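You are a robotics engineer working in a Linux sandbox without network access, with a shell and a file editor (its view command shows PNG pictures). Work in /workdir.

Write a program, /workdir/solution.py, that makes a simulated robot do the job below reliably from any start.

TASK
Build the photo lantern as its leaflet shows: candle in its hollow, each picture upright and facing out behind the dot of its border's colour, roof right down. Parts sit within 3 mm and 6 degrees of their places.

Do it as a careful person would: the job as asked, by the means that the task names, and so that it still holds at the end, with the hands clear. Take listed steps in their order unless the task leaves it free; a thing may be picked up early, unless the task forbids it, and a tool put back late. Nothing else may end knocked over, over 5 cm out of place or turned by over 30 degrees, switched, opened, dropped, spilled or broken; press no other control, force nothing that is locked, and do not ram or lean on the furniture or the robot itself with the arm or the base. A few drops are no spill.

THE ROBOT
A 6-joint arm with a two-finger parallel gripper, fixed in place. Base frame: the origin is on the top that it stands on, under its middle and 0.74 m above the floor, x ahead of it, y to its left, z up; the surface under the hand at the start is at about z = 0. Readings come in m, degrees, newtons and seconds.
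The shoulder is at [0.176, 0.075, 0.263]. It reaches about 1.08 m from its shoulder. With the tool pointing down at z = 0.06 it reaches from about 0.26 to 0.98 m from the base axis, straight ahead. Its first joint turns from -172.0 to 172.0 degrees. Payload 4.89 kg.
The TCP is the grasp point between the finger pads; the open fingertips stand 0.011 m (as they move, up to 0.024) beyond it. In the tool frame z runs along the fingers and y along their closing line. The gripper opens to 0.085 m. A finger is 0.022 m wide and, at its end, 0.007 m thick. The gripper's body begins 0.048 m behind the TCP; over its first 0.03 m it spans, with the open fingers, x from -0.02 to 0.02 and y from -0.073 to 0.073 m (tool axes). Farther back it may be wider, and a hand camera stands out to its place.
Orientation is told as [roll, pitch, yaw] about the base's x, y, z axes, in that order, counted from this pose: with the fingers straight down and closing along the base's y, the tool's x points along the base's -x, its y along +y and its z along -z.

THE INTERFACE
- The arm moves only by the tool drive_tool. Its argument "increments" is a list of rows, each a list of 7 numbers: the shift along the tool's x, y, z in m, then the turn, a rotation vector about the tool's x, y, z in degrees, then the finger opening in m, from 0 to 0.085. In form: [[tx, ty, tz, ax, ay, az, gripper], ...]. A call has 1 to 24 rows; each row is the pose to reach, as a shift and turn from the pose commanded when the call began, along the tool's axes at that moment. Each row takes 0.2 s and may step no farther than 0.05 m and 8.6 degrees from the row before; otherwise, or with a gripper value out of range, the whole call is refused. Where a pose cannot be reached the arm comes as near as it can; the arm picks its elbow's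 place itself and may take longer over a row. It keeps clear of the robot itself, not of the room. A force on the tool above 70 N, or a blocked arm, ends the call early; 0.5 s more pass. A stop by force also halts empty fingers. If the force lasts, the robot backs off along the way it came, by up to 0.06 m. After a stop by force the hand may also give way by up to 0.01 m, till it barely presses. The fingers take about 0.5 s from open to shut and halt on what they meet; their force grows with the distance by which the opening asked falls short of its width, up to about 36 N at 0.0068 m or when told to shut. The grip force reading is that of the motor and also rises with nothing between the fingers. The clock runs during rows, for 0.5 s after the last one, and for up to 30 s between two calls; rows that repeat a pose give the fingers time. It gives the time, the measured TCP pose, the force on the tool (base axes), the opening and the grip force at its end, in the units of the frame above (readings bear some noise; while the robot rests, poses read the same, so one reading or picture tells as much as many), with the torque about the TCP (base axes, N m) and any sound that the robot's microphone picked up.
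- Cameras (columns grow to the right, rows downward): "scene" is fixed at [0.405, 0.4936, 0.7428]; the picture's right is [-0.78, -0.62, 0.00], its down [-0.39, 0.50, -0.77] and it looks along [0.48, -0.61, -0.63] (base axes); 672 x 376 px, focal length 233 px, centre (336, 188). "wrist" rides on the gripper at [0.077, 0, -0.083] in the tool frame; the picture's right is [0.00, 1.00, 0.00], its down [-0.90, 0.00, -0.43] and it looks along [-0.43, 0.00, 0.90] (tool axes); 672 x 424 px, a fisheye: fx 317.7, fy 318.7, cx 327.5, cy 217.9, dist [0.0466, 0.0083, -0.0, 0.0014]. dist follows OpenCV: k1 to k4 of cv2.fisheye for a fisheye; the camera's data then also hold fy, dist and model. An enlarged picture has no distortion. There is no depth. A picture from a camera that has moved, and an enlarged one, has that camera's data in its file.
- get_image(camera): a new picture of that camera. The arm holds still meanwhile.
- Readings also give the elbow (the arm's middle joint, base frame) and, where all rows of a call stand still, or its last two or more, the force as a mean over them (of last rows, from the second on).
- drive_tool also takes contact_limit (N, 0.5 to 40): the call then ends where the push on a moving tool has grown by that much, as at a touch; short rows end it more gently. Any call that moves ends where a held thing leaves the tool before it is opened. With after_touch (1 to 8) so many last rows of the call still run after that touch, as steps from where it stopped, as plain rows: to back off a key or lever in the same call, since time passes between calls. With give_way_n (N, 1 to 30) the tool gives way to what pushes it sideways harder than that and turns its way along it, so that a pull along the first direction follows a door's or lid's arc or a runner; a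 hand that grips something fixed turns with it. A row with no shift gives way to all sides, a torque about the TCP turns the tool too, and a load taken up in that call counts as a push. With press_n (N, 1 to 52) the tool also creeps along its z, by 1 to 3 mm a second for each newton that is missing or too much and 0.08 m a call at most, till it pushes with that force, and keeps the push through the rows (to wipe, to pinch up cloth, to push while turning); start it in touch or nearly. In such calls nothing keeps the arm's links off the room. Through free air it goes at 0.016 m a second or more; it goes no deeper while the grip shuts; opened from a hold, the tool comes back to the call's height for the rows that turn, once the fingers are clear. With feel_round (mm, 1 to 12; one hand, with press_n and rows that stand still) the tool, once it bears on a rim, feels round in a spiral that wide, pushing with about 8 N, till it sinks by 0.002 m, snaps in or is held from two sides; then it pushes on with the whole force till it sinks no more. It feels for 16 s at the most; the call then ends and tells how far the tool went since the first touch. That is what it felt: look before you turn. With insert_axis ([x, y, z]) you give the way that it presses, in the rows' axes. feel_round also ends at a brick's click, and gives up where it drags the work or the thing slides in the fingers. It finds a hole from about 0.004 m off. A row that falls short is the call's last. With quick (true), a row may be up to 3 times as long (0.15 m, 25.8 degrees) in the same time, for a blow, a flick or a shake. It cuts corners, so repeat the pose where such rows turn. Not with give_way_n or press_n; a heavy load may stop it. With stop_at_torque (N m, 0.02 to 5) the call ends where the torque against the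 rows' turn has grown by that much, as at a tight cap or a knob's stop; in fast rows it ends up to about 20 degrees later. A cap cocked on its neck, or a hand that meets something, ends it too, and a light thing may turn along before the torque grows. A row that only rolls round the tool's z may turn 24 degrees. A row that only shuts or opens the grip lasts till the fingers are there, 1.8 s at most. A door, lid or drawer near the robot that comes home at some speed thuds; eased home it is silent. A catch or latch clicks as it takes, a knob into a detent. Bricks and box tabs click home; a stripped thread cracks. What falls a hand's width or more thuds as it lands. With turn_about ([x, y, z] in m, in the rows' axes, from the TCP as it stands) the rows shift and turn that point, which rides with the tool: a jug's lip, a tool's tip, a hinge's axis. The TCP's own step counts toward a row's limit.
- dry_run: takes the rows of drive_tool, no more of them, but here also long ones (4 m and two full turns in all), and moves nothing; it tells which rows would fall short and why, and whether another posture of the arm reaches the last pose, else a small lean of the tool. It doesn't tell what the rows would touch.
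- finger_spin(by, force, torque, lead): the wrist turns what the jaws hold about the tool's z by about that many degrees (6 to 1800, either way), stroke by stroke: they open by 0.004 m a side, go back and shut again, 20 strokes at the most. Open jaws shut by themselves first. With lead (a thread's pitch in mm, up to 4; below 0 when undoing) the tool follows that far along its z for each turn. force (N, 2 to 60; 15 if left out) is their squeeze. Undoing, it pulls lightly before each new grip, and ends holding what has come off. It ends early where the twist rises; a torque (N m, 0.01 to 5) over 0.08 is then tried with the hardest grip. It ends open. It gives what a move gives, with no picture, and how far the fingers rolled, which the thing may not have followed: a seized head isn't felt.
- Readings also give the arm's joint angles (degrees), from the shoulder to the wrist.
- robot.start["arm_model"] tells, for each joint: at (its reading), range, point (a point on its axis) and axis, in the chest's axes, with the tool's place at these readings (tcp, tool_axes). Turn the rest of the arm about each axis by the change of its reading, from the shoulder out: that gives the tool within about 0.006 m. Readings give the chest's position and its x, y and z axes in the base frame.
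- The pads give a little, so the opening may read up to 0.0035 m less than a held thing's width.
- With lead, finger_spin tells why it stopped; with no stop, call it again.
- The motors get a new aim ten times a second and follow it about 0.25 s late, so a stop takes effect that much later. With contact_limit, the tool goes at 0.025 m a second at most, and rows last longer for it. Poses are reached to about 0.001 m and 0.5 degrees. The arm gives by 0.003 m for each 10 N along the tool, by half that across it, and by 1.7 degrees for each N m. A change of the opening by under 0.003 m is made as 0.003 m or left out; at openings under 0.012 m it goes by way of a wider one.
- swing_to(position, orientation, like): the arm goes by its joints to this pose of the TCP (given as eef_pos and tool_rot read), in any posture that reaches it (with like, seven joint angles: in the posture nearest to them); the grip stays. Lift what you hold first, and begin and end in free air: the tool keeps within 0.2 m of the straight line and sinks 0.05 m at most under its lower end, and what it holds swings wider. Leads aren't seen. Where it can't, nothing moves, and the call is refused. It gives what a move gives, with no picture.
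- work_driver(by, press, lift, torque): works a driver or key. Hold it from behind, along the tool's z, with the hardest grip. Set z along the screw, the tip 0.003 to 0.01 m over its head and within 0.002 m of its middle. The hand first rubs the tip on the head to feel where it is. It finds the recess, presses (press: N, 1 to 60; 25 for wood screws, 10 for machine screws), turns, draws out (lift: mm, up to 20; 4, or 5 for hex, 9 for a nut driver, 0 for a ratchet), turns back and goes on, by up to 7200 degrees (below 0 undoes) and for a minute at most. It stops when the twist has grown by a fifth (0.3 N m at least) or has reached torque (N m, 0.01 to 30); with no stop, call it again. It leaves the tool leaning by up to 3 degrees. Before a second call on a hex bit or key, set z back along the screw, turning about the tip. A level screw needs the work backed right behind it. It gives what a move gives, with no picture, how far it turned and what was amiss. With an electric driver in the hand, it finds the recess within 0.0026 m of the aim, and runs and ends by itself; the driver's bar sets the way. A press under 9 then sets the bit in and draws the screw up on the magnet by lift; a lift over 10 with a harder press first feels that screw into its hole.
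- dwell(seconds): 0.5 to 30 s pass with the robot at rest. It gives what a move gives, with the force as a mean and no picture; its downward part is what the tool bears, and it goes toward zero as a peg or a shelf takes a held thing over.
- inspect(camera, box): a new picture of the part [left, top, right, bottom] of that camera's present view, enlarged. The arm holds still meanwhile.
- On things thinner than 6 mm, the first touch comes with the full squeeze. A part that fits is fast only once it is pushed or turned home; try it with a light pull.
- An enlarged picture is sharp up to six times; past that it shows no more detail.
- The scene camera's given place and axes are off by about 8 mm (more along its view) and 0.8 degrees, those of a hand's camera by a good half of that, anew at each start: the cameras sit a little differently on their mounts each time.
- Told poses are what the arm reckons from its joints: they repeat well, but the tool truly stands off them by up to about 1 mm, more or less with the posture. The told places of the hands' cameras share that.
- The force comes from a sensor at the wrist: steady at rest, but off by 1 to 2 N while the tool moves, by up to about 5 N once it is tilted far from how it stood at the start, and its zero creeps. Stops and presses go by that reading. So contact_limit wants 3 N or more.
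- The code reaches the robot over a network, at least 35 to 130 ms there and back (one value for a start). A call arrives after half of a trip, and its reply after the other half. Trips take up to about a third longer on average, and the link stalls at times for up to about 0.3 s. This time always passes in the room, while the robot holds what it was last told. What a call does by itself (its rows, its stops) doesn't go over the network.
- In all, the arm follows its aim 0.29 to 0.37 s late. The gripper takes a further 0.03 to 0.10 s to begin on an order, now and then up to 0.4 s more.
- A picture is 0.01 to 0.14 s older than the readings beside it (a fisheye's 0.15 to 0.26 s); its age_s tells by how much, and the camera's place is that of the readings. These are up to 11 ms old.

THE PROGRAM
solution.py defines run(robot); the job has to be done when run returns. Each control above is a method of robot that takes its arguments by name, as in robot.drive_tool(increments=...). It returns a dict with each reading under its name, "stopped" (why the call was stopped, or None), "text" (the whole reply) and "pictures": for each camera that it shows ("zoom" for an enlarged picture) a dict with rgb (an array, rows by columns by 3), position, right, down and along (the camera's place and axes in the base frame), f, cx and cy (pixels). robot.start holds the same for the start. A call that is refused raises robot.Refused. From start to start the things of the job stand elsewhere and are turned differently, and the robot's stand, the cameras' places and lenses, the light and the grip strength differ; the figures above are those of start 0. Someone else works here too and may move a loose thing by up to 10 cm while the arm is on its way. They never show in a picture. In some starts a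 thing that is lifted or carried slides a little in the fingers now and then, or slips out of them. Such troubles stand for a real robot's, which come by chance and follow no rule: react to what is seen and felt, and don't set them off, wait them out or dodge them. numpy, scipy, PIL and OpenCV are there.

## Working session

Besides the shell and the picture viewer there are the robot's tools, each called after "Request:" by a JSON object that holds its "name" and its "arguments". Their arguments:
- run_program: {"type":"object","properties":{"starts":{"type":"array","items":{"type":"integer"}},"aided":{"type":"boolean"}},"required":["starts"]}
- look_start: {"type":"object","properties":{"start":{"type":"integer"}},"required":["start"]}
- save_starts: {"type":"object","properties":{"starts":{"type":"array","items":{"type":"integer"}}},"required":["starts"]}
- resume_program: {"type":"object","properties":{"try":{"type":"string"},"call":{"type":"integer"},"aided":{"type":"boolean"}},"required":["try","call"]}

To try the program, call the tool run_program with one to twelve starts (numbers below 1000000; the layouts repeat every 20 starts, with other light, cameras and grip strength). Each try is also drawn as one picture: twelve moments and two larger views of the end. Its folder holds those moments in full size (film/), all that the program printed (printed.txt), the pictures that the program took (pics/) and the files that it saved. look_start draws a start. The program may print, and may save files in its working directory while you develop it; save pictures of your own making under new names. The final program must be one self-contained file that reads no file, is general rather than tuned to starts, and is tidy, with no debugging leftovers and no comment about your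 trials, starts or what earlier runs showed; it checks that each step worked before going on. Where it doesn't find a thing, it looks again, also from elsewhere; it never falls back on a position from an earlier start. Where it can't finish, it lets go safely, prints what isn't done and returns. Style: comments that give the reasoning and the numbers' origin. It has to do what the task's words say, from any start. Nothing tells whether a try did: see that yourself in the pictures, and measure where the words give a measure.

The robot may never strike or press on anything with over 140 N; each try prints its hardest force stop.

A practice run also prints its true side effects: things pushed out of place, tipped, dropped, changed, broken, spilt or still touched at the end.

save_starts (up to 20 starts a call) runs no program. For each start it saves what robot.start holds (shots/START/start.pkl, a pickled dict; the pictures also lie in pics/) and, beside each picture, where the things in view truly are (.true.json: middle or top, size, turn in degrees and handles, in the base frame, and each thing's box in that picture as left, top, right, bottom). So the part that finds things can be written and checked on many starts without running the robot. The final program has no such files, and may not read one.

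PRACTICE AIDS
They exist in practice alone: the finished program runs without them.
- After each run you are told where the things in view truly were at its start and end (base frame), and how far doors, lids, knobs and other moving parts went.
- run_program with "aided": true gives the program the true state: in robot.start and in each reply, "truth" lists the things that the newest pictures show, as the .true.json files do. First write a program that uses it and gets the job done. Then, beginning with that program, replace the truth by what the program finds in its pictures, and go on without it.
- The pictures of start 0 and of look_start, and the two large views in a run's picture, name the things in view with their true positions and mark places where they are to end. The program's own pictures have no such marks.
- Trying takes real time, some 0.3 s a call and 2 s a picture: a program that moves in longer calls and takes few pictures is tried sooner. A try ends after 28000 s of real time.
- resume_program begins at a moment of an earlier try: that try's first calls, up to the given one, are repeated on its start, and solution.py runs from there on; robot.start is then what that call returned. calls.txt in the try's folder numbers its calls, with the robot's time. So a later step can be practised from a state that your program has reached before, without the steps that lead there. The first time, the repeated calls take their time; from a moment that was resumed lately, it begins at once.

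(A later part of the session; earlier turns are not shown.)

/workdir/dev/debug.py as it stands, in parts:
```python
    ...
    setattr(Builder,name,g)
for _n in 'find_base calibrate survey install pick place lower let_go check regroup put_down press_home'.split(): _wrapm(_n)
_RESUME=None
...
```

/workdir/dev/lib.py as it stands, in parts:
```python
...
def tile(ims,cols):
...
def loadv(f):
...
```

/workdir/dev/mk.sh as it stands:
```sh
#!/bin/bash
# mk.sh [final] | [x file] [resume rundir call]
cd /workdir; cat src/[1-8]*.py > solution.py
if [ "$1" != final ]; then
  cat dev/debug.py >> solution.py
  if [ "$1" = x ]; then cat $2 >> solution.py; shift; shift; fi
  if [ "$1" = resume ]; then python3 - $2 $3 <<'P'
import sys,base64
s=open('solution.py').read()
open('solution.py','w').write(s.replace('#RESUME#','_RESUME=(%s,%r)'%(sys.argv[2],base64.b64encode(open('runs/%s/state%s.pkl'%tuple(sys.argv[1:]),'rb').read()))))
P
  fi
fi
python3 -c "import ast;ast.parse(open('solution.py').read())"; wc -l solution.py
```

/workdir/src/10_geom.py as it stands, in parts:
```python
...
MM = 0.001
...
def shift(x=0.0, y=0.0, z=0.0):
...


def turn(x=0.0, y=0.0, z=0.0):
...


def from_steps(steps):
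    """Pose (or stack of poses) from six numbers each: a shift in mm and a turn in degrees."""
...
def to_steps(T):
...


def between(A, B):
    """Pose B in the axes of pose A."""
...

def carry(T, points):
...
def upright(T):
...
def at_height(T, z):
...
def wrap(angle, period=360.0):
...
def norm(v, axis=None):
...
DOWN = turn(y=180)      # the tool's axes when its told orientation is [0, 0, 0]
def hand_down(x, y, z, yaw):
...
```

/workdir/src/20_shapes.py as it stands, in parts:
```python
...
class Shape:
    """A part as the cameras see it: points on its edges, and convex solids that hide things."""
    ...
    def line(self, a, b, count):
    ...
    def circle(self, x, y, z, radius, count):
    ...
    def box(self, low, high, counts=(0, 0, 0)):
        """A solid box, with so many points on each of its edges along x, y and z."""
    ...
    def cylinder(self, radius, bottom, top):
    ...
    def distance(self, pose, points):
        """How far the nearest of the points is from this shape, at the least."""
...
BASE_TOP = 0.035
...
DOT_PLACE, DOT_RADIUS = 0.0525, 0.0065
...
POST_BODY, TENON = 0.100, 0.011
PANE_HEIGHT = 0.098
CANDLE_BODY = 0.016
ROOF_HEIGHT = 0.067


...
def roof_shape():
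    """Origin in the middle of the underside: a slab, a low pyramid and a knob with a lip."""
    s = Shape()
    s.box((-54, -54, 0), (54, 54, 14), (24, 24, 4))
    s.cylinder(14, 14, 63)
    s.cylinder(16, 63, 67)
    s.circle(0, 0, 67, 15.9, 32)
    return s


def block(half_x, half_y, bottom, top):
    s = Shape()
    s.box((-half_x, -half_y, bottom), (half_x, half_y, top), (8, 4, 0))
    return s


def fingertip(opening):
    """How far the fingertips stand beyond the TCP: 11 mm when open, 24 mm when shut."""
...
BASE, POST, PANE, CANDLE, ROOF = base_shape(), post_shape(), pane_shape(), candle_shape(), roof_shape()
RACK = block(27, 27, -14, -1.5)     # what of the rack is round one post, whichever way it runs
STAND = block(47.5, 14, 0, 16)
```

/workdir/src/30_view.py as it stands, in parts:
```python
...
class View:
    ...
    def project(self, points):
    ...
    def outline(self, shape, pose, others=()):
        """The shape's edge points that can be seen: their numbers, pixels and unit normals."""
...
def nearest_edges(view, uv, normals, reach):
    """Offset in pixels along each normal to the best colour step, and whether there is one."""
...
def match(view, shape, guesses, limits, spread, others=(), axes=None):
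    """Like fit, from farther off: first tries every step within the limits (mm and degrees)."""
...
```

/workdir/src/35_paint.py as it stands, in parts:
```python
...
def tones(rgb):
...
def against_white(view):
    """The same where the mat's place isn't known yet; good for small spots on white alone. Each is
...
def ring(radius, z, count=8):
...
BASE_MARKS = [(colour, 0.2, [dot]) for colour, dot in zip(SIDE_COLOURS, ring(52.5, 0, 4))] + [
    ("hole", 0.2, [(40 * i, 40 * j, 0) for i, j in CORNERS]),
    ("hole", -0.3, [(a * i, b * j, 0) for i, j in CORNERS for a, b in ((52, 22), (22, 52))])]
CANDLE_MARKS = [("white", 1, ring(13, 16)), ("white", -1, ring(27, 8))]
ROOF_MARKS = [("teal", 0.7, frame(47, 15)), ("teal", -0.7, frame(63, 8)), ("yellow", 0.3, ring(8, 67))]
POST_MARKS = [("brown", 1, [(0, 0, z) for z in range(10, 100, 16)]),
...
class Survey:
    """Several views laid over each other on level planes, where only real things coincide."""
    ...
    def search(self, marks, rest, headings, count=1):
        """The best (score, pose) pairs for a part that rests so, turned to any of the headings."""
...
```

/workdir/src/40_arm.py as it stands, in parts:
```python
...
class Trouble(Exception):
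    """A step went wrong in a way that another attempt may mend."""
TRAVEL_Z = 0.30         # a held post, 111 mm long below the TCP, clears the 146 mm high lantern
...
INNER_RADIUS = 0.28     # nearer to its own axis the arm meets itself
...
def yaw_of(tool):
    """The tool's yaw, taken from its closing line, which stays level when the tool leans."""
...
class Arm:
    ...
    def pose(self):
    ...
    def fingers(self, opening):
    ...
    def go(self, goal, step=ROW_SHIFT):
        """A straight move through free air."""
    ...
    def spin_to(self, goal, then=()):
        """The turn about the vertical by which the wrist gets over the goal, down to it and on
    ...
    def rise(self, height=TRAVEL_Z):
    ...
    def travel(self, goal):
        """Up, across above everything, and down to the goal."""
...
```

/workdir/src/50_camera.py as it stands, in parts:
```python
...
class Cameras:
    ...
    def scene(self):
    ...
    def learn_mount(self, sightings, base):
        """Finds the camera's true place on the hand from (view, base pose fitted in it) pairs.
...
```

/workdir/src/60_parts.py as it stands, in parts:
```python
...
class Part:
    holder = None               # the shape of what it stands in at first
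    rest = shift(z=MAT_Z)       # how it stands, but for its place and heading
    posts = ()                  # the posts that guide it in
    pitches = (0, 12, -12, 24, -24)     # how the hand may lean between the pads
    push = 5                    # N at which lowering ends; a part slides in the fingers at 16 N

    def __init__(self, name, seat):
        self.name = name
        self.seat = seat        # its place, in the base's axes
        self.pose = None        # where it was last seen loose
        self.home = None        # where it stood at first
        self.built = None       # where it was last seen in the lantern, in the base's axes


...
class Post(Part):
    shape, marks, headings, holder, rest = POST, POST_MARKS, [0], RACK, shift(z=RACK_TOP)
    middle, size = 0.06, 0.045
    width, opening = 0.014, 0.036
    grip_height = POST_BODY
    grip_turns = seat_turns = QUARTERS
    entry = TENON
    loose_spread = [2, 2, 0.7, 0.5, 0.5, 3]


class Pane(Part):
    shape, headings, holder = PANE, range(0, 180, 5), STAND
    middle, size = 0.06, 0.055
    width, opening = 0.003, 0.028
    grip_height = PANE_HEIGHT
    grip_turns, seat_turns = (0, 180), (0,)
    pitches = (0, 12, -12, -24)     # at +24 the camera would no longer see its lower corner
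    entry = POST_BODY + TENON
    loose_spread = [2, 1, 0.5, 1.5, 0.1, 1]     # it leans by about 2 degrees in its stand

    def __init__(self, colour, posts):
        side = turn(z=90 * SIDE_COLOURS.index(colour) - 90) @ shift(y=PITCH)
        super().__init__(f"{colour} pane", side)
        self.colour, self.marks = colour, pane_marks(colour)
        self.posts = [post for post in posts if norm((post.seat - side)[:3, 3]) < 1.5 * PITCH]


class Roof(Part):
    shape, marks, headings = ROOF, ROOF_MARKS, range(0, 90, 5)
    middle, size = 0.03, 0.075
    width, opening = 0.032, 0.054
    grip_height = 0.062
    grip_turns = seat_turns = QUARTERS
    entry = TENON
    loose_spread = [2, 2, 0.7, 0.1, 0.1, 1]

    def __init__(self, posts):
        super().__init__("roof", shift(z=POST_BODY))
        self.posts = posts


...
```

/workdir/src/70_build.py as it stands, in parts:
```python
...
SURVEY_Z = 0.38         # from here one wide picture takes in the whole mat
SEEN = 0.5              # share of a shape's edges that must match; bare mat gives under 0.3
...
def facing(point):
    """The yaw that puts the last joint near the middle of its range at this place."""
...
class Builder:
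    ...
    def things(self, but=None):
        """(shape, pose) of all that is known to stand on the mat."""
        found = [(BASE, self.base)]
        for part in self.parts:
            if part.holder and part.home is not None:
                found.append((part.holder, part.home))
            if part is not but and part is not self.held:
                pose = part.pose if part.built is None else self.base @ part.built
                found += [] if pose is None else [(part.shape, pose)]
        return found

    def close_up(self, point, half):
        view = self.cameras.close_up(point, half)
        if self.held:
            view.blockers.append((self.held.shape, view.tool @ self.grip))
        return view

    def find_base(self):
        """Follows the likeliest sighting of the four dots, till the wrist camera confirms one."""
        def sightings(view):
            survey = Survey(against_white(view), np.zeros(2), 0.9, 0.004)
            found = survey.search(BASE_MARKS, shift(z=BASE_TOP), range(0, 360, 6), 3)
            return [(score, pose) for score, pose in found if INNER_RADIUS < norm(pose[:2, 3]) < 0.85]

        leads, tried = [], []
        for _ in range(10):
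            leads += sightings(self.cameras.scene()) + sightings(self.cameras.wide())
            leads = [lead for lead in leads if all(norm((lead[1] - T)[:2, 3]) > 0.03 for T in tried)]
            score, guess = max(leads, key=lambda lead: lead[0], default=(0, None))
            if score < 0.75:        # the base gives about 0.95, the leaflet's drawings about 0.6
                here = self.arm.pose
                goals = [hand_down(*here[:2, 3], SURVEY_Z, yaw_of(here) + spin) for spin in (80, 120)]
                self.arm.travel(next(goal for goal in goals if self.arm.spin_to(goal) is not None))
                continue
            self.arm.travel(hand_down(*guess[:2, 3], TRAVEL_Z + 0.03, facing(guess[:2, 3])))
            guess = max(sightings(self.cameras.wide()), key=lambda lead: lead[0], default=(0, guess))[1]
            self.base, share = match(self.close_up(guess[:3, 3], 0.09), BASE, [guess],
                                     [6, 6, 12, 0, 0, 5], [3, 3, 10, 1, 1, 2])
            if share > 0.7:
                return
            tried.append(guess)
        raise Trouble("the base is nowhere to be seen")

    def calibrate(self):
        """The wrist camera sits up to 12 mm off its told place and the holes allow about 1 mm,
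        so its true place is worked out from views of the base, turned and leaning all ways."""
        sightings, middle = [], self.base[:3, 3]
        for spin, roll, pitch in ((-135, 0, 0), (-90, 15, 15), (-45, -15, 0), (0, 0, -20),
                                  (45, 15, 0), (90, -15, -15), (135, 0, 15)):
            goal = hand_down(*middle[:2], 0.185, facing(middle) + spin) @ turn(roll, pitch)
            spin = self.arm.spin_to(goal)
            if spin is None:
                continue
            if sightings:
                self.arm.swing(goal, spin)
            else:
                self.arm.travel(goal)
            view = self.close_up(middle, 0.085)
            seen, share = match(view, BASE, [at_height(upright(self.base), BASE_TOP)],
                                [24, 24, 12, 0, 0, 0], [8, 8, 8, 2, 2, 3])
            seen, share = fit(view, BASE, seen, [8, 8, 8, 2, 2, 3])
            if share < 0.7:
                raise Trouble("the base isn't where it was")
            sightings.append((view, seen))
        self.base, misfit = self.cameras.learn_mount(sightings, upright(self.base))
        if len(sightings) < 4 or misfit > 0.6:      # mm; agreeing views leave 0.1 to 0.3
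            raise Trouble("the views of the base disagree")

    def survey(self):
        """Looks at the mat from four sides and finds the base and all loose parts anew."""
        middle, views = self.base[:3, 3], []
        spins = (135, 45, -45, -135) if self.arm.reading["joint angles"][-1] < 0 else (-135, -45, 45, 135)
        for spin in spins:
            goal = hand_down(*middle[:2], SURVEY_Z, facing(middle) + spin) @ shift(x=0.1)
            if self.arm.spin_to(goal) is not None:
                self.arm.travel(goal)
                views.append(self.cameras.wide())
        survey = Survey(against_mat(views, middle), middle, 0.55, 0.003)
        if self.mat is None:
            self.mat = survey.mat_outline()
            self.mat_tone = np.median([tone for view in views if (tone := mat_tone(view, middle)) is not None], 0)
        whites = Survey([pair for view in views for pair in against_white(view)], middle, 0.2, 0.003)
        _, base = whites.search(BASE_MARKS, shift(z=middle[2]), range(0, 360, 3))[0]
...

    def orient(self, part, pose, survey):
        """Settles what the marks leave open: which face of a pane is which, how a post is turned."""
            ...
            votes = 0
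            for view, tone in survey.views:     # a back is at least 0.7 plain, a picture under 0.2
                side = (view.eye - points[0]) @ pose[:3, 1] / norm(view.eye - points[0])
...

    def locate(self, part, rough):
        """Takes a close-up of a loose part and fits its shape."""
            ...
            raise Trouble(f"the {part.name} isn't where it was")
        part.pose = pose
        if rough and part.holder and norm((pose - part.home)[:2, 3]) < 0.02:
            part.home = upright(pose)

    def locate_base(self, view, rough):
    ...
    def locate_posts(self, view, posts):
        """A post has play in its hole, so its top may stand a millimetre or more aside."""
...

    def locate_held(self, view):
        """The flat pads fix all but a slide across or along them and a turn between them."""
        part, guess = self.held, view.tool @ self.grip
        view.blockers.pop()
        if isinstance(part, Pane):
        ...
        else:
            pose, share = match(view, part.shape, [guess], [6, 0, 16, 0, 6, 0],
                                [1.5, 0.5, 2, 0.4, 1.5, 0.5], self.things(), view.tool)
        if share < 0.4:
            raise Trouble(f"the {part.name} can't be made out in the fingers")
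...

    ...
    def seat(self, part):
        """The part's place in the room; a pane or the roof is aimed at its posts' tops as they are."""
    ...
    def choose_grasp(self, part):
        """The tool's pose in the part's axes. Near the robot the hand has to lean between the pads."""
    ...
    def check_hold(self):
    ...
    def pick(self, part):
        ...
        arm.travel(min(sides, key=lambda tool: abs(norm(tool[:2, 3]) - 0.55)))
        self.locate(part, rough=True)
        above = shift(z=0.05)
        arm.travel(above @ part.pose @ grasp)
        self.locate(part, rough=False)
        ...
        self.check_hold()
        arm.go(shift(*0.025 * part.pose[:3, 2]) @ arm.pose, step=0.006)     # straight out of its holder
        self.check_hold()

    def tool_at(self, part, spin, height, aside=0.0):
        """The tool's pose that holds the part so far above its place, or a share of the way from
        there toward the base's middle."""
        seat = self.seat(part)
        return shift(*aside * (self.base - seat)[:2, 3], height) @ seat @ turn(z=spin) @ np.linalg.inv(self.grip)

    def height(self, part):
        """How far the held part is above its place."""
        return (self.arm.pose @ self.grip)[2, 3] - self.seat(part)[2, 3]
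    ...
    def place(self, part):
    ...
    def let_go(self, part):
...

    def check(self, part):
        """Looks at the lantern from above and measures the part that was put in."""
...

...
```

View /workdir/view/m1.png

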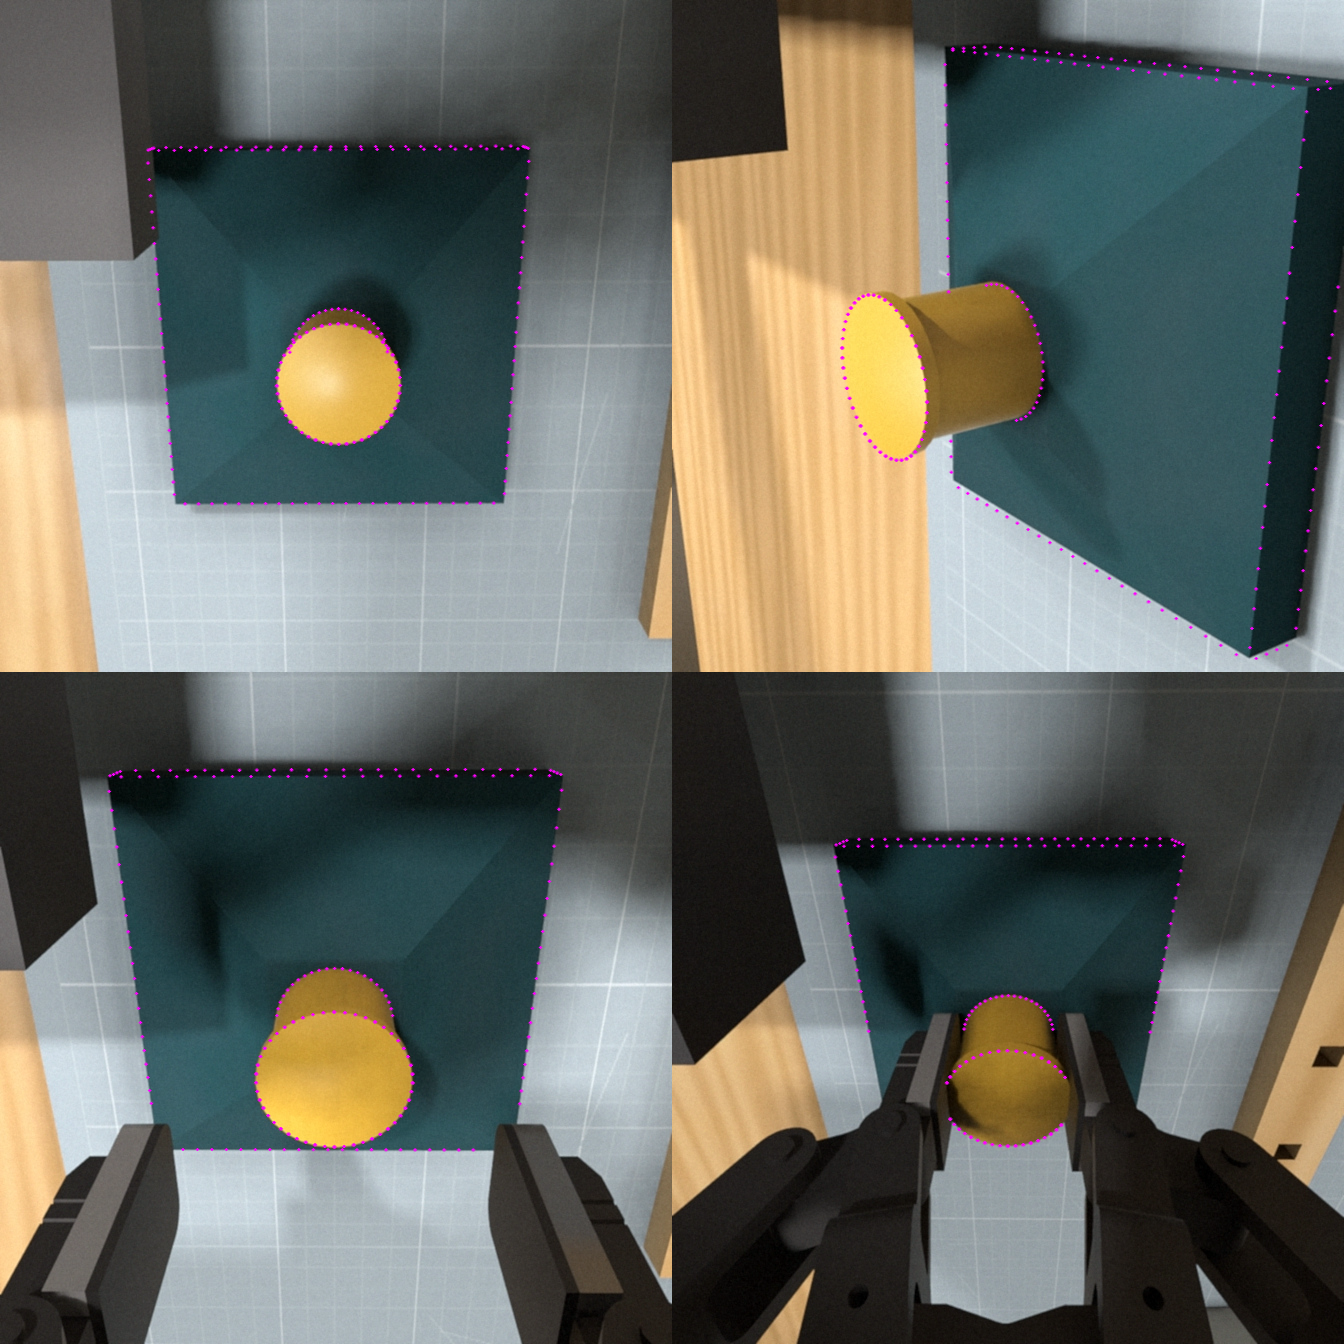

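```bash
cd /workdir; cat > dev/t12.py <<'E'
exec(open('/workdir/dev/lib.py').read())
V={n:loadv('runs/021_start2/v%03d.pkl'%n) for n in (1,2,3,4)}
def mk(p):
    h,t,top,r,rn,zn=p
    s=Shape(); s.box((-h,-h,0),(h,h,t),(24,24,4)); s.cylinder(rn,t,top-4); s.cylinder(r,top-4,top)
    s.circle(0,0,top,r,48); s.circle(0,0,zn,rn,48); return s
P0=[pp for pp in V[3].d['state']['parts']][-1]['pose']; P0=at_height(upright(P0),.009)
q=np.r_[54,13.6,63.8,16,14,35.7,np.zeros(24)]
for reach in (8,5,3,2,2):
    S=mk(q[:6]); obs=[]
    for k,v in enumerate(V.values()):
        T=P0@from_steps(q[6+6*k:12+6*k])
        i,uv,nn=v.outline(S,T); off,ok=nearest_edges(v,uv,nn,reach); obs.append((v,i[ok],nn[ok],((uv*nn).sum(1)+off)[ok]))
    def f(q):
        S=mk(q[:6])
        return np.concatenate([(v.project(carry(P0@from_steps(q[6+6*k:12+6*k]),S.points[i]))*nn).sum(1)-g for k,(v,i,nn,g) in enumerate(obs)]+[q[6:]*np.tile([.3,.3,.3,1,1,1],4),[(q[0]-54)*30]])
    r=least_squares(f,q,loss='cauchy',f_scale=reach/3); q=r.x; print(q[:6],np.median(abs(r.fun)))
print(q[6:].reshape(4,6))
E
python3 dev/t12.py
```

```text
[54.   13.38 63.98 16.01 13.98 35.95] 0.16986114568371136
[54.   13.47 63.98 16.02 14.01 35.98] 0.10447186966433719
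[54.   13.48 63.97 16.02 14.02 35.99] 0.08971609675006675
[54.   13.48 63.98 16.02 14.03 36.  ] 0.08292105546996709
[54.   13.48 63.97 16.02 14.03 36.  ] 0.0818812774567732
[[-0.01  0.03 -0.47 -0.08  0.    0.  ]
 [-0.35  0.81 -0.64  0.34 -0.11 -0.1 ]
 [-0.16  0.1  -0.2  -0.15 -0.02 -0.03]
 [-0.01  0.56 -0.25  0.05  0.01 -0.02]]
```

```bash
cd /workdir; mkdir -p bak; cp -r src bak/src_021; python3 - <<'E'
import re
def sub(f,a,b,n=1):
    s=open(f).read(); assert s.count(a)>=1,(f,a); open(f,'w').write(s.replace(a,b) if n==0 else s.replace(a,b,n))
f='src/20_shapes.py'
sub(f,'''    s.box((-54, -54, 0), (54, 54, 14), (24, 24, 4))
    s.cylinder(14, 14, 63)
    s.cylinder(16, 63, 67)
    s.circle(0, 0, 67, 15.9, 32)
''','''    s.box((-54, -54, 0), (54, 54, 13.5), (24, 24, 4))
    s.cylinder(14, 13.5, 60)
    s.cylinder(16, 60, 64)
    s.circle(0, 0, 36, 14, 32)
    s.circle(0, 0, 64, 16, 32)
''')
sub(f,'''def block(half_x, half_y, bottom, top):
    s = Shape()
    s.box((-half_x, -half_y, bottom), (half_x, half_y, top), (8, 4, 0))
''','''def block(half_x, half_y, bottom, top):
    s = Shape()
    s.box((-half_x, -half_y, bottom), (half_x, half_y, top), (8, 8, 0))
''')
sub(f,'''STAND = block(47.5, 14, 0, 16)
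''','''STAND = block(47.5, 14, 0, 16)
PLATE = block(151, 216, 67, 102)    # what the arm is bolted to, in the base frame; it overhangs the mat
''')
sub(f,'''ROOF_HEIGHT = 0.067
''','')
sub(f,'''CANDLE_BODY = 0.016
''','')
sub('src/35_paint.py','ring(8, 67)','ring(8, 65)')
f='src/60_parts.py'
sub(f,'''    push = 5                    # N at which lowering ends; a part slides in the fingers at 16 N
''','''    push = 5                    # N at which lowering ends; a part slides in the fingers at 16 N
    # How far it may have moved in the fingers, at most and as a rule (mm and degrees, tool's axes).
    # Flat pads fix all but a slide across or along them and a turn between them.
    held_limits, held_spread = [6, 0, 16, 0, 6, 0], [1.5, 0.5, 2, 0.4, 1.5, 0.5]
    check_from = 0              # where it is checked from, in multiples of its way from the base's middle
''')
sub(f,'''    entry = POST_BODY + TENON
''','''    entry = POST_BODY + TENON
    check_from = 3              # from in front, since edge on its height wouldn't show
''')
sub(f,'''    loose_spread = [2, 2, 0.7, 0.1, 0.1, 1]

    def __init__(self, posts):''','''    loose_spread = [2, 2, 0.7, 0.1, 0.1, 1]
    held_limits, held_spread = [4, 0, 16, 0, 8, 10], [1.5, 0.5, 2, 1.5, 2, 3]    # its round knob can spin

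    def __init__(self, posts):''')
f='src/70_build.py'
sub(f,'''        found = [(BASE, self.base)]
''','''        found = [(BASE, self.base), (PLATE, np.eye(4))]
''')
sub(f,'''    def close_up(self, point, half):
        view = self.cameras.close_up(point, half)
        if self.held:
            view.blockers.append((self.held.shape, view.tool @ self.grip))
        return view
''','''    def past_held(self, view):
        if self.held:
            view.blockers.append((self.held.shape, view.tool @ self.grip))
        return view

    def wide(self):
        return self.past_held(self.cameras.wide())

    def close_up(self, point, half):
        return self.past_held(self.cameras.close_up(point, half))
''')
s=open(f).read()
a=s.index('    def find_base(self):'); b=s.index('    def calibrate(self):')
s=s[:a]+'''    def find_base(self):
        """Follows the likeliest sighting of the four dots, till a close-up confirms one."""
        def sightings(view):
            survey = Survey(against_white(view), np.zeros(2), 0.9, 0.004)
            found = survey.search(BASE_MARKS, shift(z=BASE_TOP), range(0, 360, 6), 3)
            return [(score, pose) for score, pose in found if INNER_RADIUS < norm(pose[:2, 3]) < 0.85]

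        def confirms(guess):
            self.base = guess
            self.base, share = match(self.close_up(guess[:3, 3], 0.09), BASE, [guess],
                                     [6, 6, 12, 0, 0, 5], [3, 3, 10, 1, 1, 2], self.things()[1:])
            return share > 0.7

        def look_down_on(guess):    # with the camera over it, so that a held roof hides nothing
            self.arm.travel(hand_down(*guess[:2, 3], SURVEY_Z, facing(guess[:2, 3])) @ shift(x=-0.075))

        if self.base is not None:
            look_down_on(self.base)
            if confirms(self.base):
                return
        leads, tried = [], []
        for _ in range(10):
            leads += sightings(self.cameras.scene()) + sightings(self.wide())
            leads = [lead for lead in leads if all(norm((lead[1] - T)[:2, 3]) > 0.03 for T in tried)]
            score, guess = max(leads, key=lambda lead: lead[0], default=(0, None))
            if score < 0.75:        # the base gives about 0.95, the leaflet's drawings about 0.6
                here = self.arm.pose
                goals = [hand_down(*here[:2, 3], SURVEY_Z, yaw_of(here) + spin) for spin in (80, 120)]
                self.arm.travel(next(goal for goal in goals if self.arm.spin_to(goal) is not None))
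                continue
            look_down_on(guess)
            guess = max(sightings(self.wide()), key=lambda lead: lead[0], default=(0, guess))[1]
            if confirms(guess):
                return
            tried.append(guess)
        self.base = None
        raise Trouble("the base is nowhere to be seen")

'''+s[b:]
open(f,'w').write(s)
E
sed -n 1,5p src/70_build.py >/dev/null; grep -n "ROOF_HEIGHT\|CANDLE_BODY\|DOT_" src/*.py
```

```text
src/20_shapes.py:70:DOT_PLACE, DOT_RADIUS = 0.0525, 0.0065
```

```bash
cd /workdir; python3 - <<'E'
def sub(f,a,b):
    s=open(f).read(); assert s.count(a)==1,(f,a,s.count(a)); open(f,'w').write(s.replace(a,b))
def cut(f,a,b,new):
    s=open(f).read(); i=s.index(a); j=s.index(b,i) if b else len(s); open(f,'w').write(s[:i]+new+s[j:])
sub('src/20_shapes.py','DOT_PLACE, DOT_RADIUS = 0.0525, 0.0065\n','')
f='src/70_build.py'
sub(f,'''            self.base, share = match(self.close_up(guess[:3, 3], 0.09), BASE, [guess],
                                     [6, 6, 12, 0, 0, 5], [3, 3, 10, 1, 1, 2], self.things()[1:])
''','''            pose, share = match(self.close_up(guess[:3, 3], 0.09), BASE, [guess],
                                [6, 6, 12, 0, 0, 5], [3, 3, 10, 1, 1, 2], self.things()[1:])
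            self.base = at_height(upright(pose), guess[2, 3])
''')
sub(f,'''            seen, share = match(view, BASE, [at_height(upright(self.base), BASE_TOP)],
                                [24, 24, 12, 0, 0, 0], [8, 8, 8, 2, 2, 3])
''','''            seen, share = match(view, BASE, [self.base], [24, 24, 12, 0, 0, 0], [8, 8, 8, 2, 2, 3])
''')
sub(f,'learn_mount(sightings, upright(self.base))','learn_mount(sightings, self.base)')
sub(f,'''"""Looks at the mat from four sides and finds the base and all loose parts anew."""''','''"""Looks at the mat from four sides and finds all loose parts anew."""''')
sub(f,'views.append(self.cameras.wide())','views.append(self.wide())')
cut(f,'        whites = Survey(','    def orient(','''        loose, taken = [part for part in self.parts if part.built is None], []
        for part in loose:
            found = [(score, pose) for score, pose in survey.search(part.marks, part.rest, part.headings, 9)
                     if score > 0.33 and BASE.distance(self.base, pose[None, :3, 3]) > 0.01
                     and all(norm((pose - T)[:2, 3]) > 0.025 for T in taken)]
            part.pose = self.orient(part, found[0][1], survey.views) if found else None
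            if found:
                taken.append(part.pose)
            if part.home is None:
                part.home = part.pose

''')
sub(f,'def orient(self, part, pose, survey):','def orient(self, part, pose, views):')
sub(f,'for view, tone in survey.views:     #','for view, tone in views:        #')
sub(f,'''        part.pose = pose
        if rough and part.holder''','''        part.pose = pose
        if rough and isinstance(part, Pane):
            part.pose = self.orient(part, pose, [(view, tones(view.rgb) - self.mat_tone)])
        if rough and part.holder''')
cut(f,'    def locate_held(','        view.blockers.pop()','''    def locate_held(self, view):
        part, guess = self.held, view.tool @ self.grip
''')
sub(f,'''            pose, share = match(view, part.shape, [guess], [6, 0, 16, 0, 6, 0],
                                [1.5, 0.5, 2, 0.4, 1.5, 0.5], self.things(), view.tool)
''','''            pose, share = match(view, part.shape, [guess], part.held_limits, part.held_spread, self.things(), view.tool)
''')
sub(f,'''        self.locate(part, rough=True)
        above''','''        self.locate(part, rough=True)
        grasp = self.choose_grasp(part)
        above''')
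sub(f,'''# straight out of its holder
        self.check_hold()
''','''# straight out of its holder
        self.check_hold()
        arm.go(self.clear_of_plate(arm.pose), step=0.006)

    def clear_of_plate(self, tool):
        """This pose, or one farther out from which the held part can rise past the robot's plate."""
        outward = shift(*0.002 * tool[:2, 3] / norm(tool[:2, 3]))
        while PLATE.distance(np.eye(4), carry(tool @ self.grip, self.held.shape.points) * [1, 1, 0] + [0, 0, 0.08]) < 0.012:
            tool = outward @ tool
        return tool
''')
cut(f,'    def check(self, part):',None,'''    def measure(self, part):
        """How a part that was put in stands against its place (mm and degrees); None if it isn't seen."""
        middle = self.base[:2, 3]
        front = middle + part.check_from * (self.seat(part)[:2, 3] - middle)
        yaw = yaw_of(self.arm.pose)
        for spot, spin in (front, 0), (middle, 90), (middle, -90):
            self.arm.travel(hand_down(*spot, TRAVEL_Z, yaw + spin))
            view = self.close_up(carry(self.base, [0, 0, part.seat[2, 3] / 2 + part.middle]), 0.095)
            self.locate_base(view, rough=False)
            guesses = [self.seat(part), shift(z=part.entry / 2) @ self.seat(part)]
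            pose, share = match(view, part.shape, guesses, [0, 0, part.entry / 2 / MM, 0, 0, 0],
                                [0.5, 0.5, 1, 0.5, 0.5, 1], self.things(but=part))
            if share > SEEN:
                self.locate_posts(view, [p for p in self.parts if isinstance(p, Post) and p.built is not None])
                return to_steps(between(self.base @ part.seat, pose))
        return None

    def press_home(self, part, height):
        """Pushes a part that has stuck on its way down, with the tips of the shut fingers."""
        arm = self.arm
        tools = [self.seat(part) @ turn(z=spin) @ shift(z=part.top + fingertip(0)) @ DOWN for spin in (0, 180)]
        tool = min(tools, key=lambda tool: abs(wrap(yaw_of(tool) - facing(tool[:2, 3]))))
        arm.opening = 0
        arm.travel(shift(z=height + 0.015) @ tool)
        arm.line(shift(z=-0.002) @ tool, step=0.002, contact_limit=12)
        arm.rise()

    def check(self, part):
        miss = self.measure(part)
        if miss is not None and miss[2] > 2 and part.top:
            self.press_home(part, miss[2] * MM)
            miss = self.measure(part)
        if miss is None:
            part.built = None
        if miss is None or norm(miss[:3]) > 3 or norm(miss[3:]) > 6:       # the task's tolerances
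            raise Trouble(f"the {part.name} isn't in its place")

    def install(self, part):
        if part.built is None:
            if self.held is not part:
                self.pick(part)
            self.place(part)
            part.built = part.seat
            self.let_go(part)
        self.check(part)

    def regroup(self):
        """After trouble: up and out of the way, and a fresh look at everything."""
        try:
            self.check_hold()
        except Trouble as trouble:
            print(trouble)
        if not self.held:
            self.arm.fingers(max(self.arm.opening, 0.03))
        self.arm.rise()
        self.find_base()
        if not self.held:
            self.survey()

    def prepare(self):
        self.arm.rise()
        self.find_base()
        self.calibrate()
        self.survey()

    def park(self):
        """Leaves the hand empty and clear; a part that is still held goes back where it was taken."""
        part, arm = self.held, self.arm
        if part:
            tool = part.pose @ np.linalg.inv(self.grip)
            arm.travel(self.clear_of_plate(shift(z=0.025) @ tool))
            arm.go(shift(z=0.025) @ tool)
            arm.line(shift(z=-0.005) @ tool, step=0.002, contact_limit=part.push)
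            self.let_go(part)
        arm.rise()


def run(robot):
    def persist(step, mend, tries):
        """Runs a step till it works, mending things before each new try. Returns whether it did."""
        for attempt in range(tries):
            try:
                if attempt:
                    mend()
                step()
                return True
            except (Trouble, robot.Refused) as trouble:
                print(trouble)
        return False

    builder = Builder(robot)
    to_do = list(builder.parts)
    if persist(builder.prepare, lambda: None, 3):
        while to_do and persist(lambda: builder.install(to_do[0]), builder.regroup, 5):
            to_do.pop(0)
    persist(builder.park, builder.regroup, 2)
    print("Not done: " + ", ".join(part.name for part in to_do) if to_do else "The lantern is built.")
''')
f='src/60_parts.py'
sub(f,'''    check_from = 0 ''','''    top = None                  # how high it is, if it may be pushed there
    check_from = 0 ''')
sub(f,'''    grip_height = POST_BODY
''','''    grip_height, top = POST_BODY, POST_BODY + TENON
''')
sub(f,'''    grip_height = PANE_HEIGHT
''','''    grip_height = top = PANE_HEIGHT
''')
sub(f,'''    grip_height = 0.062
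''','''    grip_height, top = 0.062, 0.067
''')
sub('dev/debug.py',"check regroup put_down press_home","check regroup park press_home")
E
dev/mk.sh
```

```text
1358 solution.py
```

Request:
{"name": "run_program", "arguments": {"starts": [0,2,8,9,10,11], "aided": true}}

```text
start 0: the program ran to its end; ended at 557 s after 519 calls; force stops 0; side effects: none; picture: runs/022_start0/film.png
truly, at the start (base frame, m): plaster lantern base middle [0.48, 0.009, 0.022], turned 47.0 degrees; battery candle middle [0.56, 0.161, 0.027], turned -50.0 degrees; grooved post middle [0.749, 0.213, 0.073], turned -135.0 degrees; grooved post middle [0.711, 0.175, 0.073], turned -135.0 degrees; grooved post middle [0.672, 0.136, 0.073], turned -135.0 degrees; grooved post middle [0.634, 0.098, 0.073], turned -135.0 degrees; lake pane middle [0.323, -0.268, 0.058], turned -135.0 degrees; sunset pane middle [0.408, -0.183, 0.058], turned -135.0 degrees; daisy pane middle [0.326, -0.101, 0.058], turned -135.0 degrees; poppy pane middle [0.241, -0.186, 0.058], turned -135.0 degrees; lantern roof middle [0.603, 0.244, 0.043], turned -135.0 degrees; photo lantern leaflet middle [0.701, -0.186, 0.133], turned -136.0 degrees
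truly, at the end (base frame, m): plaster lantern base middle [0.48, 0.009, 0.022], turned 47.0 degrees; grooved post middle [0.423, 0.007, 0.085], turned -131.0 degrees; grooved post middle [0.478, 0.066, 0.085], turned 137.0 degrees; grooved post middle [0.537, 0.011, 0.085], turned -133.0 degrees; lake pane middle [0.451, 0.037, 0.084], turned -133.0 degrees; daisy pane middle [0.507, 0.039, 0.084], turned 137.0 degrees; lantern roof middle [0.481, 0.009, 0.169], turned 137.0 degrees; photo lantern project board middle [0.479, 0.007, 0.013], turned -135.0 degrees; photo lantern leaflet middle [0.701, -0.186, 0.133], turned -136.0 degrees
the candle isn't where it was
the post 2 isn't in its place
The lantern is built.

start 2: the program ran to its end; ended at 486 s after 448 calls; force stops 0; side effects: none; picture: runs/022_start2/film.png
truly, at the start (base frame, m): plaster lantern base middle [0.332, -0.562, 0.022], turned 93.0 degrees; battery candle middle [0.225, -0.463, 0.027], turned 120.0 degrees; grooved post middle [0.321, -0.171, 0.073], turned -90.0 degrees; grooved post middle [0.321, -0.225, 0.073], turned -90.0 degrees; grooved post middle [0.321, -0.279, 0.073], turned -90.0 degrees; grooved post middle [0.321, -0.333, 0.073], turned -90.0 degrees; lake pane middle [0.359, -0.812, 0.058], turned -90.0 degrees; sunset pane middle [0.359, -0.692, 0.058], turned -90.0 degrees; daisy pane middle [0.244, -0.692, 0.058], turned -90.0 degrees; poppy pane middle [0.244, -0.812, 0.058], turned -90.0 degrees; lantern roof middle [0.196, -0.252, 0.043], turned -90.0 degrees
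truly, at the end (base frame, m): plaster lantern base middle [0.332, -0.562, 0.022], turned 93.0 degrees; grooved post middle [0.37, -0.52, 0.085], turned -177.0 degrees; grooved post middle [0.293, -0.604, 0.085], turned -88.0 degrees; grooved post middle [0.29, -0.524, 0.085], turned -88.0 degrees; lake pane middle [0.292, -0.564, 0.084], turned -87.0 degrees; lantern roof middle [0.332, -0.563, 0.169], turned -88.0 degrees; photo lantern project board middle [0.276, -0.507, 0.013], turned -90.0 degrees; photo lantern leaflet middle [0.561, -0.559, 0.133], turned -89.0 degrees
The lantern is built.

start 8: the program ran to its end; ended at 558 s after 473 calls; force stops 0; side effects: none; picture: runs/022_start8/film.png
truly, at the start (base frame, m): plaster lantern base middle [0.452, -0.359, 0.022], turned 40.0 degrees; battery candle middle [0.579, -0.274, 0.027], turned -180.0 degrees; grooved post middle [0.78, -0.379, 0.073], turned -180.0 degrees; grooved post middle [0.726, -0.379, 0.073], turned 180.0 degrees; grooved post middle [0.672, -0.379, 0.073], turned -180.0 degrees; grooved post middle [0.618, -0.379, 0.073], turned -180.0 degrees; lake pane middle [0.139, -0.417, 0.058], turned -180.0 degrees; sunset pane middle [0.259, -0.417, 0.058], turned -180.0 degrees; daisy pane middle [0.259, -0.302, 0.058], turned -180.0 degrees; poppy pane middle [0.139, -0.302, 0.058], turned -180.0 degrees; lantern roof middle [0.699, -0.254, 0.043], turned -180.0 degrees; photo lantern project board middle [0.444, -0.334, 0.013], turned -180.0 degrees; photo lantern leaflet middle [0.441, -0.616, 0.133], turned 180.0 degrees
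truly, at the end (base frame, m): plaster lantern base middle [0.452, -0.359, 0.022], turned 40.0 degrees; grooved post middle [0.396, -0.354, 0.085], turned 39.0 degrees; grooved post middle [0.457, -0.303, 0.085], turned 130.0 degrees; lantern roof middle [0.451, -0.359, 0.169], turned 130.0 degrees; photo lantern project board middle [0.444, -0.334, 0.013], turned 180.0 degrees; photo lantern leaflet middle [0.441, -0.616, 0.133], turned 180.0 degrees
the candle isn't where it was
The lantern is built.

start 9: the program ran to its end; ended at 484 s after 438 calls; force stops 0; side effects: none; picture: runs/022_start9/film.png
truly, at the start (base frame, m): plaster lantern base middle [0.443, -0.079, 0.022], turned -65.0 degrees; battery candle middle [0.458, 0.09, 0.027], turned 162.0 degrees; grooved post middle [0.714, 0.177, 0.073], turned -135.0 degrees; grooved post middle [0.675, 0.139, 0.073], turned -135.0 degrees; grooved post middle [0.637, 0.101, 0.073], turned -135.0 degrees; grooved post middle [0.599, 0.063, 0.073], turned -135.0 degrees; lake pane middle [0.287, -0.303, 0.058], turned -135.0 degrees; sunset pane middle [0.372, -0.218, 0.058], turned -135.0 degrees; daisy pane middle [0.291, -0.137, 0.058], turned -135.0 degrees; poppy pane middle [0.206, -0.222, 0.058], turned -135.0 degrees; lantern roof middle [0.568, 0.208, 0.043], turned -135.0 degrees; photo lantern project board middle [0.444, -0.028, 0.013], turned -135.0 degrees; photo lantern leaflet middle [0.621, -0.261, 0.133], turned -134.0 degrees
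truly, at the end (base frame, m): plaster lantern base middle [0.443, -0.079, 0.022], turned -65.0 degrees; grooved post middle [0.39, -0.059, 0.085], turned -155.0 degrees; grooved post middle [0.462, -0.025, 0.085], turned 115.0 degrees; sunset pane middle [0.426, -0.042, 0.084], turned -155.0 degrees; lantern roof middle [0.443, -0.078, 0.169], turned 115.0 degrees; photo lantern project board middle [0.444, -0.028, 0.013], turned -135.0 degrees; photo lantern leaflet middle [0.621, -0.261, 0.133], turned -134.0 degrees
The lantern is built.

start 10: the program ran to its end; ended at 519 s after 515 calls; force stops 0; side effects: none; picture: runs/022_start10/film.png
truly, at the start (base frame, m): plaster lantern base middle [0.419, -0.279, 0.022], turned 10.0 degrees; battery candle middle [0.582, -0.225, 0.027], turned 180.0 degrees; grooved post middle [0.783, -0.331, 0.073], turned 180.0 degrees; grooved post middle [0.729, -0.331, 0.073], turned 180.0 degrees; grooved post middle [0.675, -0.331, 0.073], turned 180.0 degrees; grooved post middle [0.621, -0.331, 0.073], turned 180.0 degrees; lake pane middle [0.142, -0.368, 0.058], turned 180.0 degrees; sunset pane middle [0.262, -0.368, 0.058], turned 180.0 degrees; daisy pane middle [0.262, -0.253, 0.058], turned 180.0 degrees; poppy pane middle [0.142, -0.253, 0.058], turned 180.0 degrees; lantern roof middle [0.702, -0.206, 0.043], turned 180.0 degrees
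truly, at the end (base frame, m): plaster lantern base middle [0.419, -0.279, 0.022], turned 10.0 degrees; battery candle middle [0.418, -0.279, 0.047], turned 160.0 degrees; grooved post middle [0.373, -0.246, 0.085], turned -170.0 degrees; grooved post middle [0.387, -0.325, 0.085], turned 100.0 degrees; grooved post middle [0.451, -0.233, 0.085], turned 99.0 degrees; grooved post middle [0.465, -0.311, 0.085], turned 100.0 degrees; lake pane middle [0.413, -0.24, 0.084], turned -170.0 degrees; sunset pane middle [0.38, -0.285, 0.084], turned -80.0 degrees; daisy pane middle [0.458, -0.272, 0.084], turned 100.0 degrees; poppy pane middle [0.142, -0.253, 0.058], turned 180.0 degrees; lantern roof middle [0.702, -0.206, 0.043], turned 180.0 degrees; photo lantern project board middle [0.447, -0.285, 0.013], turned 180.0 degrees; photo lantern leaflet middle [0.437, -0.572, 0.133], turned 179.0 degrees
there is no way to take the red pane
there is no way to take the red pane
there is no way to take the red pane
there is no way to take the red pane
there is no way to take the red pane
Not done: red pane, roof

start 11: the program ran to its end; ended at 482 s after 458 calls; force stops 0; side effects: none; picture: runs/022_start11/film.png
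truly, at the start (base frame, m): plaster lantern base middle [0.454, -0.07, 0.022], turned 43.0 degrees; battery candle middle [0.497, 0.115, 0.027], turned -87.0 degrees; grooved post middle [0.728, 0.19, 0.073], turned -135.0 degrees; grooved post middle [0.69, 0.152, 0.073], turned -135.0 degrees; grooved post middle [0.651, 0.114, 0.073], turned -135.0 degrees; grooved post middle [0.613, 0.076, 0.073], turned -135.0 degrees; lake pane middle [0.299, -0.288, 0.058], turned -135.0 degrees; sunset pane middle [0.385, -0.204, 0.058], turned -135.0 degrees; daisy pane middle [0.304, -0.122, 0.058], turned -135.0 degrees; poppy pane middle [0.218, -0.206, 0.058], turned -135.0 degrees; lantern roof middle [0.612, 0.203, 0.043], turned -45.0 degrees; photo lantern project board middle [0.458, -0.014, 0.013], turned -135.0 degrees
truly, at the end (base frame, m): plaster lantern base middle [0.454, -0.07, 0.022], turned 43.0 degrees; grooved post middle [0.397, -0.068, 0.085], turned -137.0 degrees; grooved post middle [0.51, -0.072, 0.085], turned -137.0 degrees; grooved post middle [0.455, -0.013, 0.085], turned 132.0 degrees; lake pane middle [0.426, -0.04, 0.084], turned -137.0 degrees; daisy pane middle [0.483, -0.043, 0.084], turned 133.0 degrees; lantern roof middle [0.454, -0.07, 0.169], turned -137.0 degrees; photo lantern project board middle [0.458, -0.014, 0.013], turned -135.0 degrees; photo lantern leaflet middle [0.645, -0.23, 0.133], turned -135.0 degrees
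The lantern is built.
```

```bash
cd /workdir; grep -n "install post 2" -A32 runs/022_start0/log.txt | cut -c1-200 | grep -v "TRUTH held" | tail -42 | head -30; grep -h "TRUTH moved" runs/022_*/log.txt | cut -c1-200; grep "install red" runs/022_start10/log.txt | head -2
```

```text
103- 219.2 let_go post 2 
104- 222.3 check post 2 
105- 225.1     match 042 locate_base BASE [ 0.54  0.42  0.91  0.   -0.01  0.03] share 1.00 n 166
106- 225.1     match 042 measure POST [-0.24 -0.33 -3.14 -0.26 -0.01 -0.08] share 0.83 n 151
107- 225.1     fit 042 locate_posts POST [ 0.09 -0.08  0.04  0.31 -0.11  0.05] share 0.96 n 166
108- 225.1     fit 042 locate_posts POST [-0.09 -0.13 -0.01  0.18 -0.35  0.03] share 0.81 n 154
109- 225.1   !! TROUBLE in check the post 2 isn't in its place at [479.6   9.3 299.6]
110- 225.1   !! TROUBLE in install the post 2 isn't in its place at [479.6   9.3 299.6]
111- 225.1 regroup (call 194)
112- 226.9 find_base 
113- 229.4     match 043 confirms BASE [ 0.63 -0.48 -0.73 -0.03 -0.29  0.09] share 1.00 n 162
114- 229.4 survey 
115- 244.5     base [480.97   9.93  35.88   0.     0.    47.23] [('post 3', [717, 180, 23, 0, 0, -45]), ('post 4', [630, 96, 23, 0, 0, -45]), ('blue pane', [321, -267, 9, 0, 0, 45]), ('orange pane', [
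116: 244.5 install post 2 (call 214)
117- 244.5 check post 2 
118- 258.8     match 048 locate_base BASE [-1.25 -1.35 -0.71 -0.01  0.   -0.11] share 0.99 n 169
119- 258.8     match 048 measure POST [ 0.09 -0.11  0.06 -0.38  0.03  0.08] share 0.92 n 165
120- 258.8     fit 048 locate_posts POST [ 0.03  0.01 -0.01 -0.52  0.37 -0.13] share 0.97 n 172
121- 258.8     fit 048 locate_posts POST [ 0.12  0.03 -0.02 -0.56  0.39  0.08] share 0.92 n 165
122- 258.8 install post 3 (call 217)
123- 258.8 pick post 3 
124- 263.3     match 049 locate POST [-0.31 -7.84  0.78  0.3  -0.11  0.03] share 1.00 n 162
125- 263.3     fit 049 locate POST [-0.07 -0.1   0.4   0.03 -0.02 -0.02] share 1.00 n 162
126- 267.2     match 050 locate POST [-0.37 -0.1  -0.24 -0.04 -0.06  0.08] share 0.94 n 114
127- 271.8       drive pick {'contact_limit': 6} left [-0.07  0.01 -0.74  0.41 -0.29 -0.09] F [0.4, 0.0, -0.2] w 0.036  []
128- 277.2     grip [ -0.17   0.   100.46] w 0.014 lean 0.3 j7 48.6
129- 277.2 place post 3 
131- 281.4     match 051 locate_held POST [ 0.13 -0.52  0.08  0.01  0.   -0.05] share 0.90 n 89
133- 281.4     match 052 locate_base BASE [ 0.61  1.32  0.44 -0.   -0.02  0.02] share 0.98 n 180
135- 283.8     match 053 locate_held POST [ 0.07 -0.02 -0.06 -0.01 -0.01  0.05] share 0.97 n 89
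 149.3        TRUTH moved battery candle [0.481, 0.011, 0.066] -93.0 -> [0.48, 0.009, 0.047] -94.0 0
 556.9        TRUTH moved lantern roof [0.481, 0.01, 0.194] 137.0 -> [0.481, 0.009, 0.169] 137.0 0
 108.7        TRUTH moved battery candle [0.418, -0.278, 0.066] 159.0 -> [0.418, -0.279, 0.047] 160.0 0
 104.6        TRUTH moved battery candle [0.454, -0.069, 0.067] -101.0 -> [0.453, -0.07, 0.047] -101.0 0
 482.3        TRUTH moved lantern roof [0.453, -0.07, 0.194] -137.0 -> [0.454, -0.07, 0.169] -137.0 0
 108.0        TRUTH moved battery candle [0.333, -0.562, 0.066] 122.0 -> [0.332, -0.562, 0.047] 122.0 0
 486.0        TRUTH moved lantern roof [0.332, -0.563, 0.194] -87.0 -> [0.332, -0.563, 0.169] -88.0 0
 155.1        TRUTH moved battery candle [0.452, -0.359, 0.066] 160.0 -> [0.452, -0.359, 0.047] 160.0 0
 558.1        TRUTH moved lantern roof [0.452, -0.36, 0.194] 130.0 -> [0.451, -0.359, 0.169] 130.0 0
 104.6        TRUTH moved battery candle [0.443, -0.078, 0.067] 136.0 -> [0.443, -0.078, 0.047] 136.0 0
 484.2        TRUTH moved lantern roof [0.443, -0.079, 0.194] 115.0 -> [0.443, -0.078, 0.169] 115.0 0
 407.3 install red pane (call 359)
 426.6 install red pane (call 391)
```

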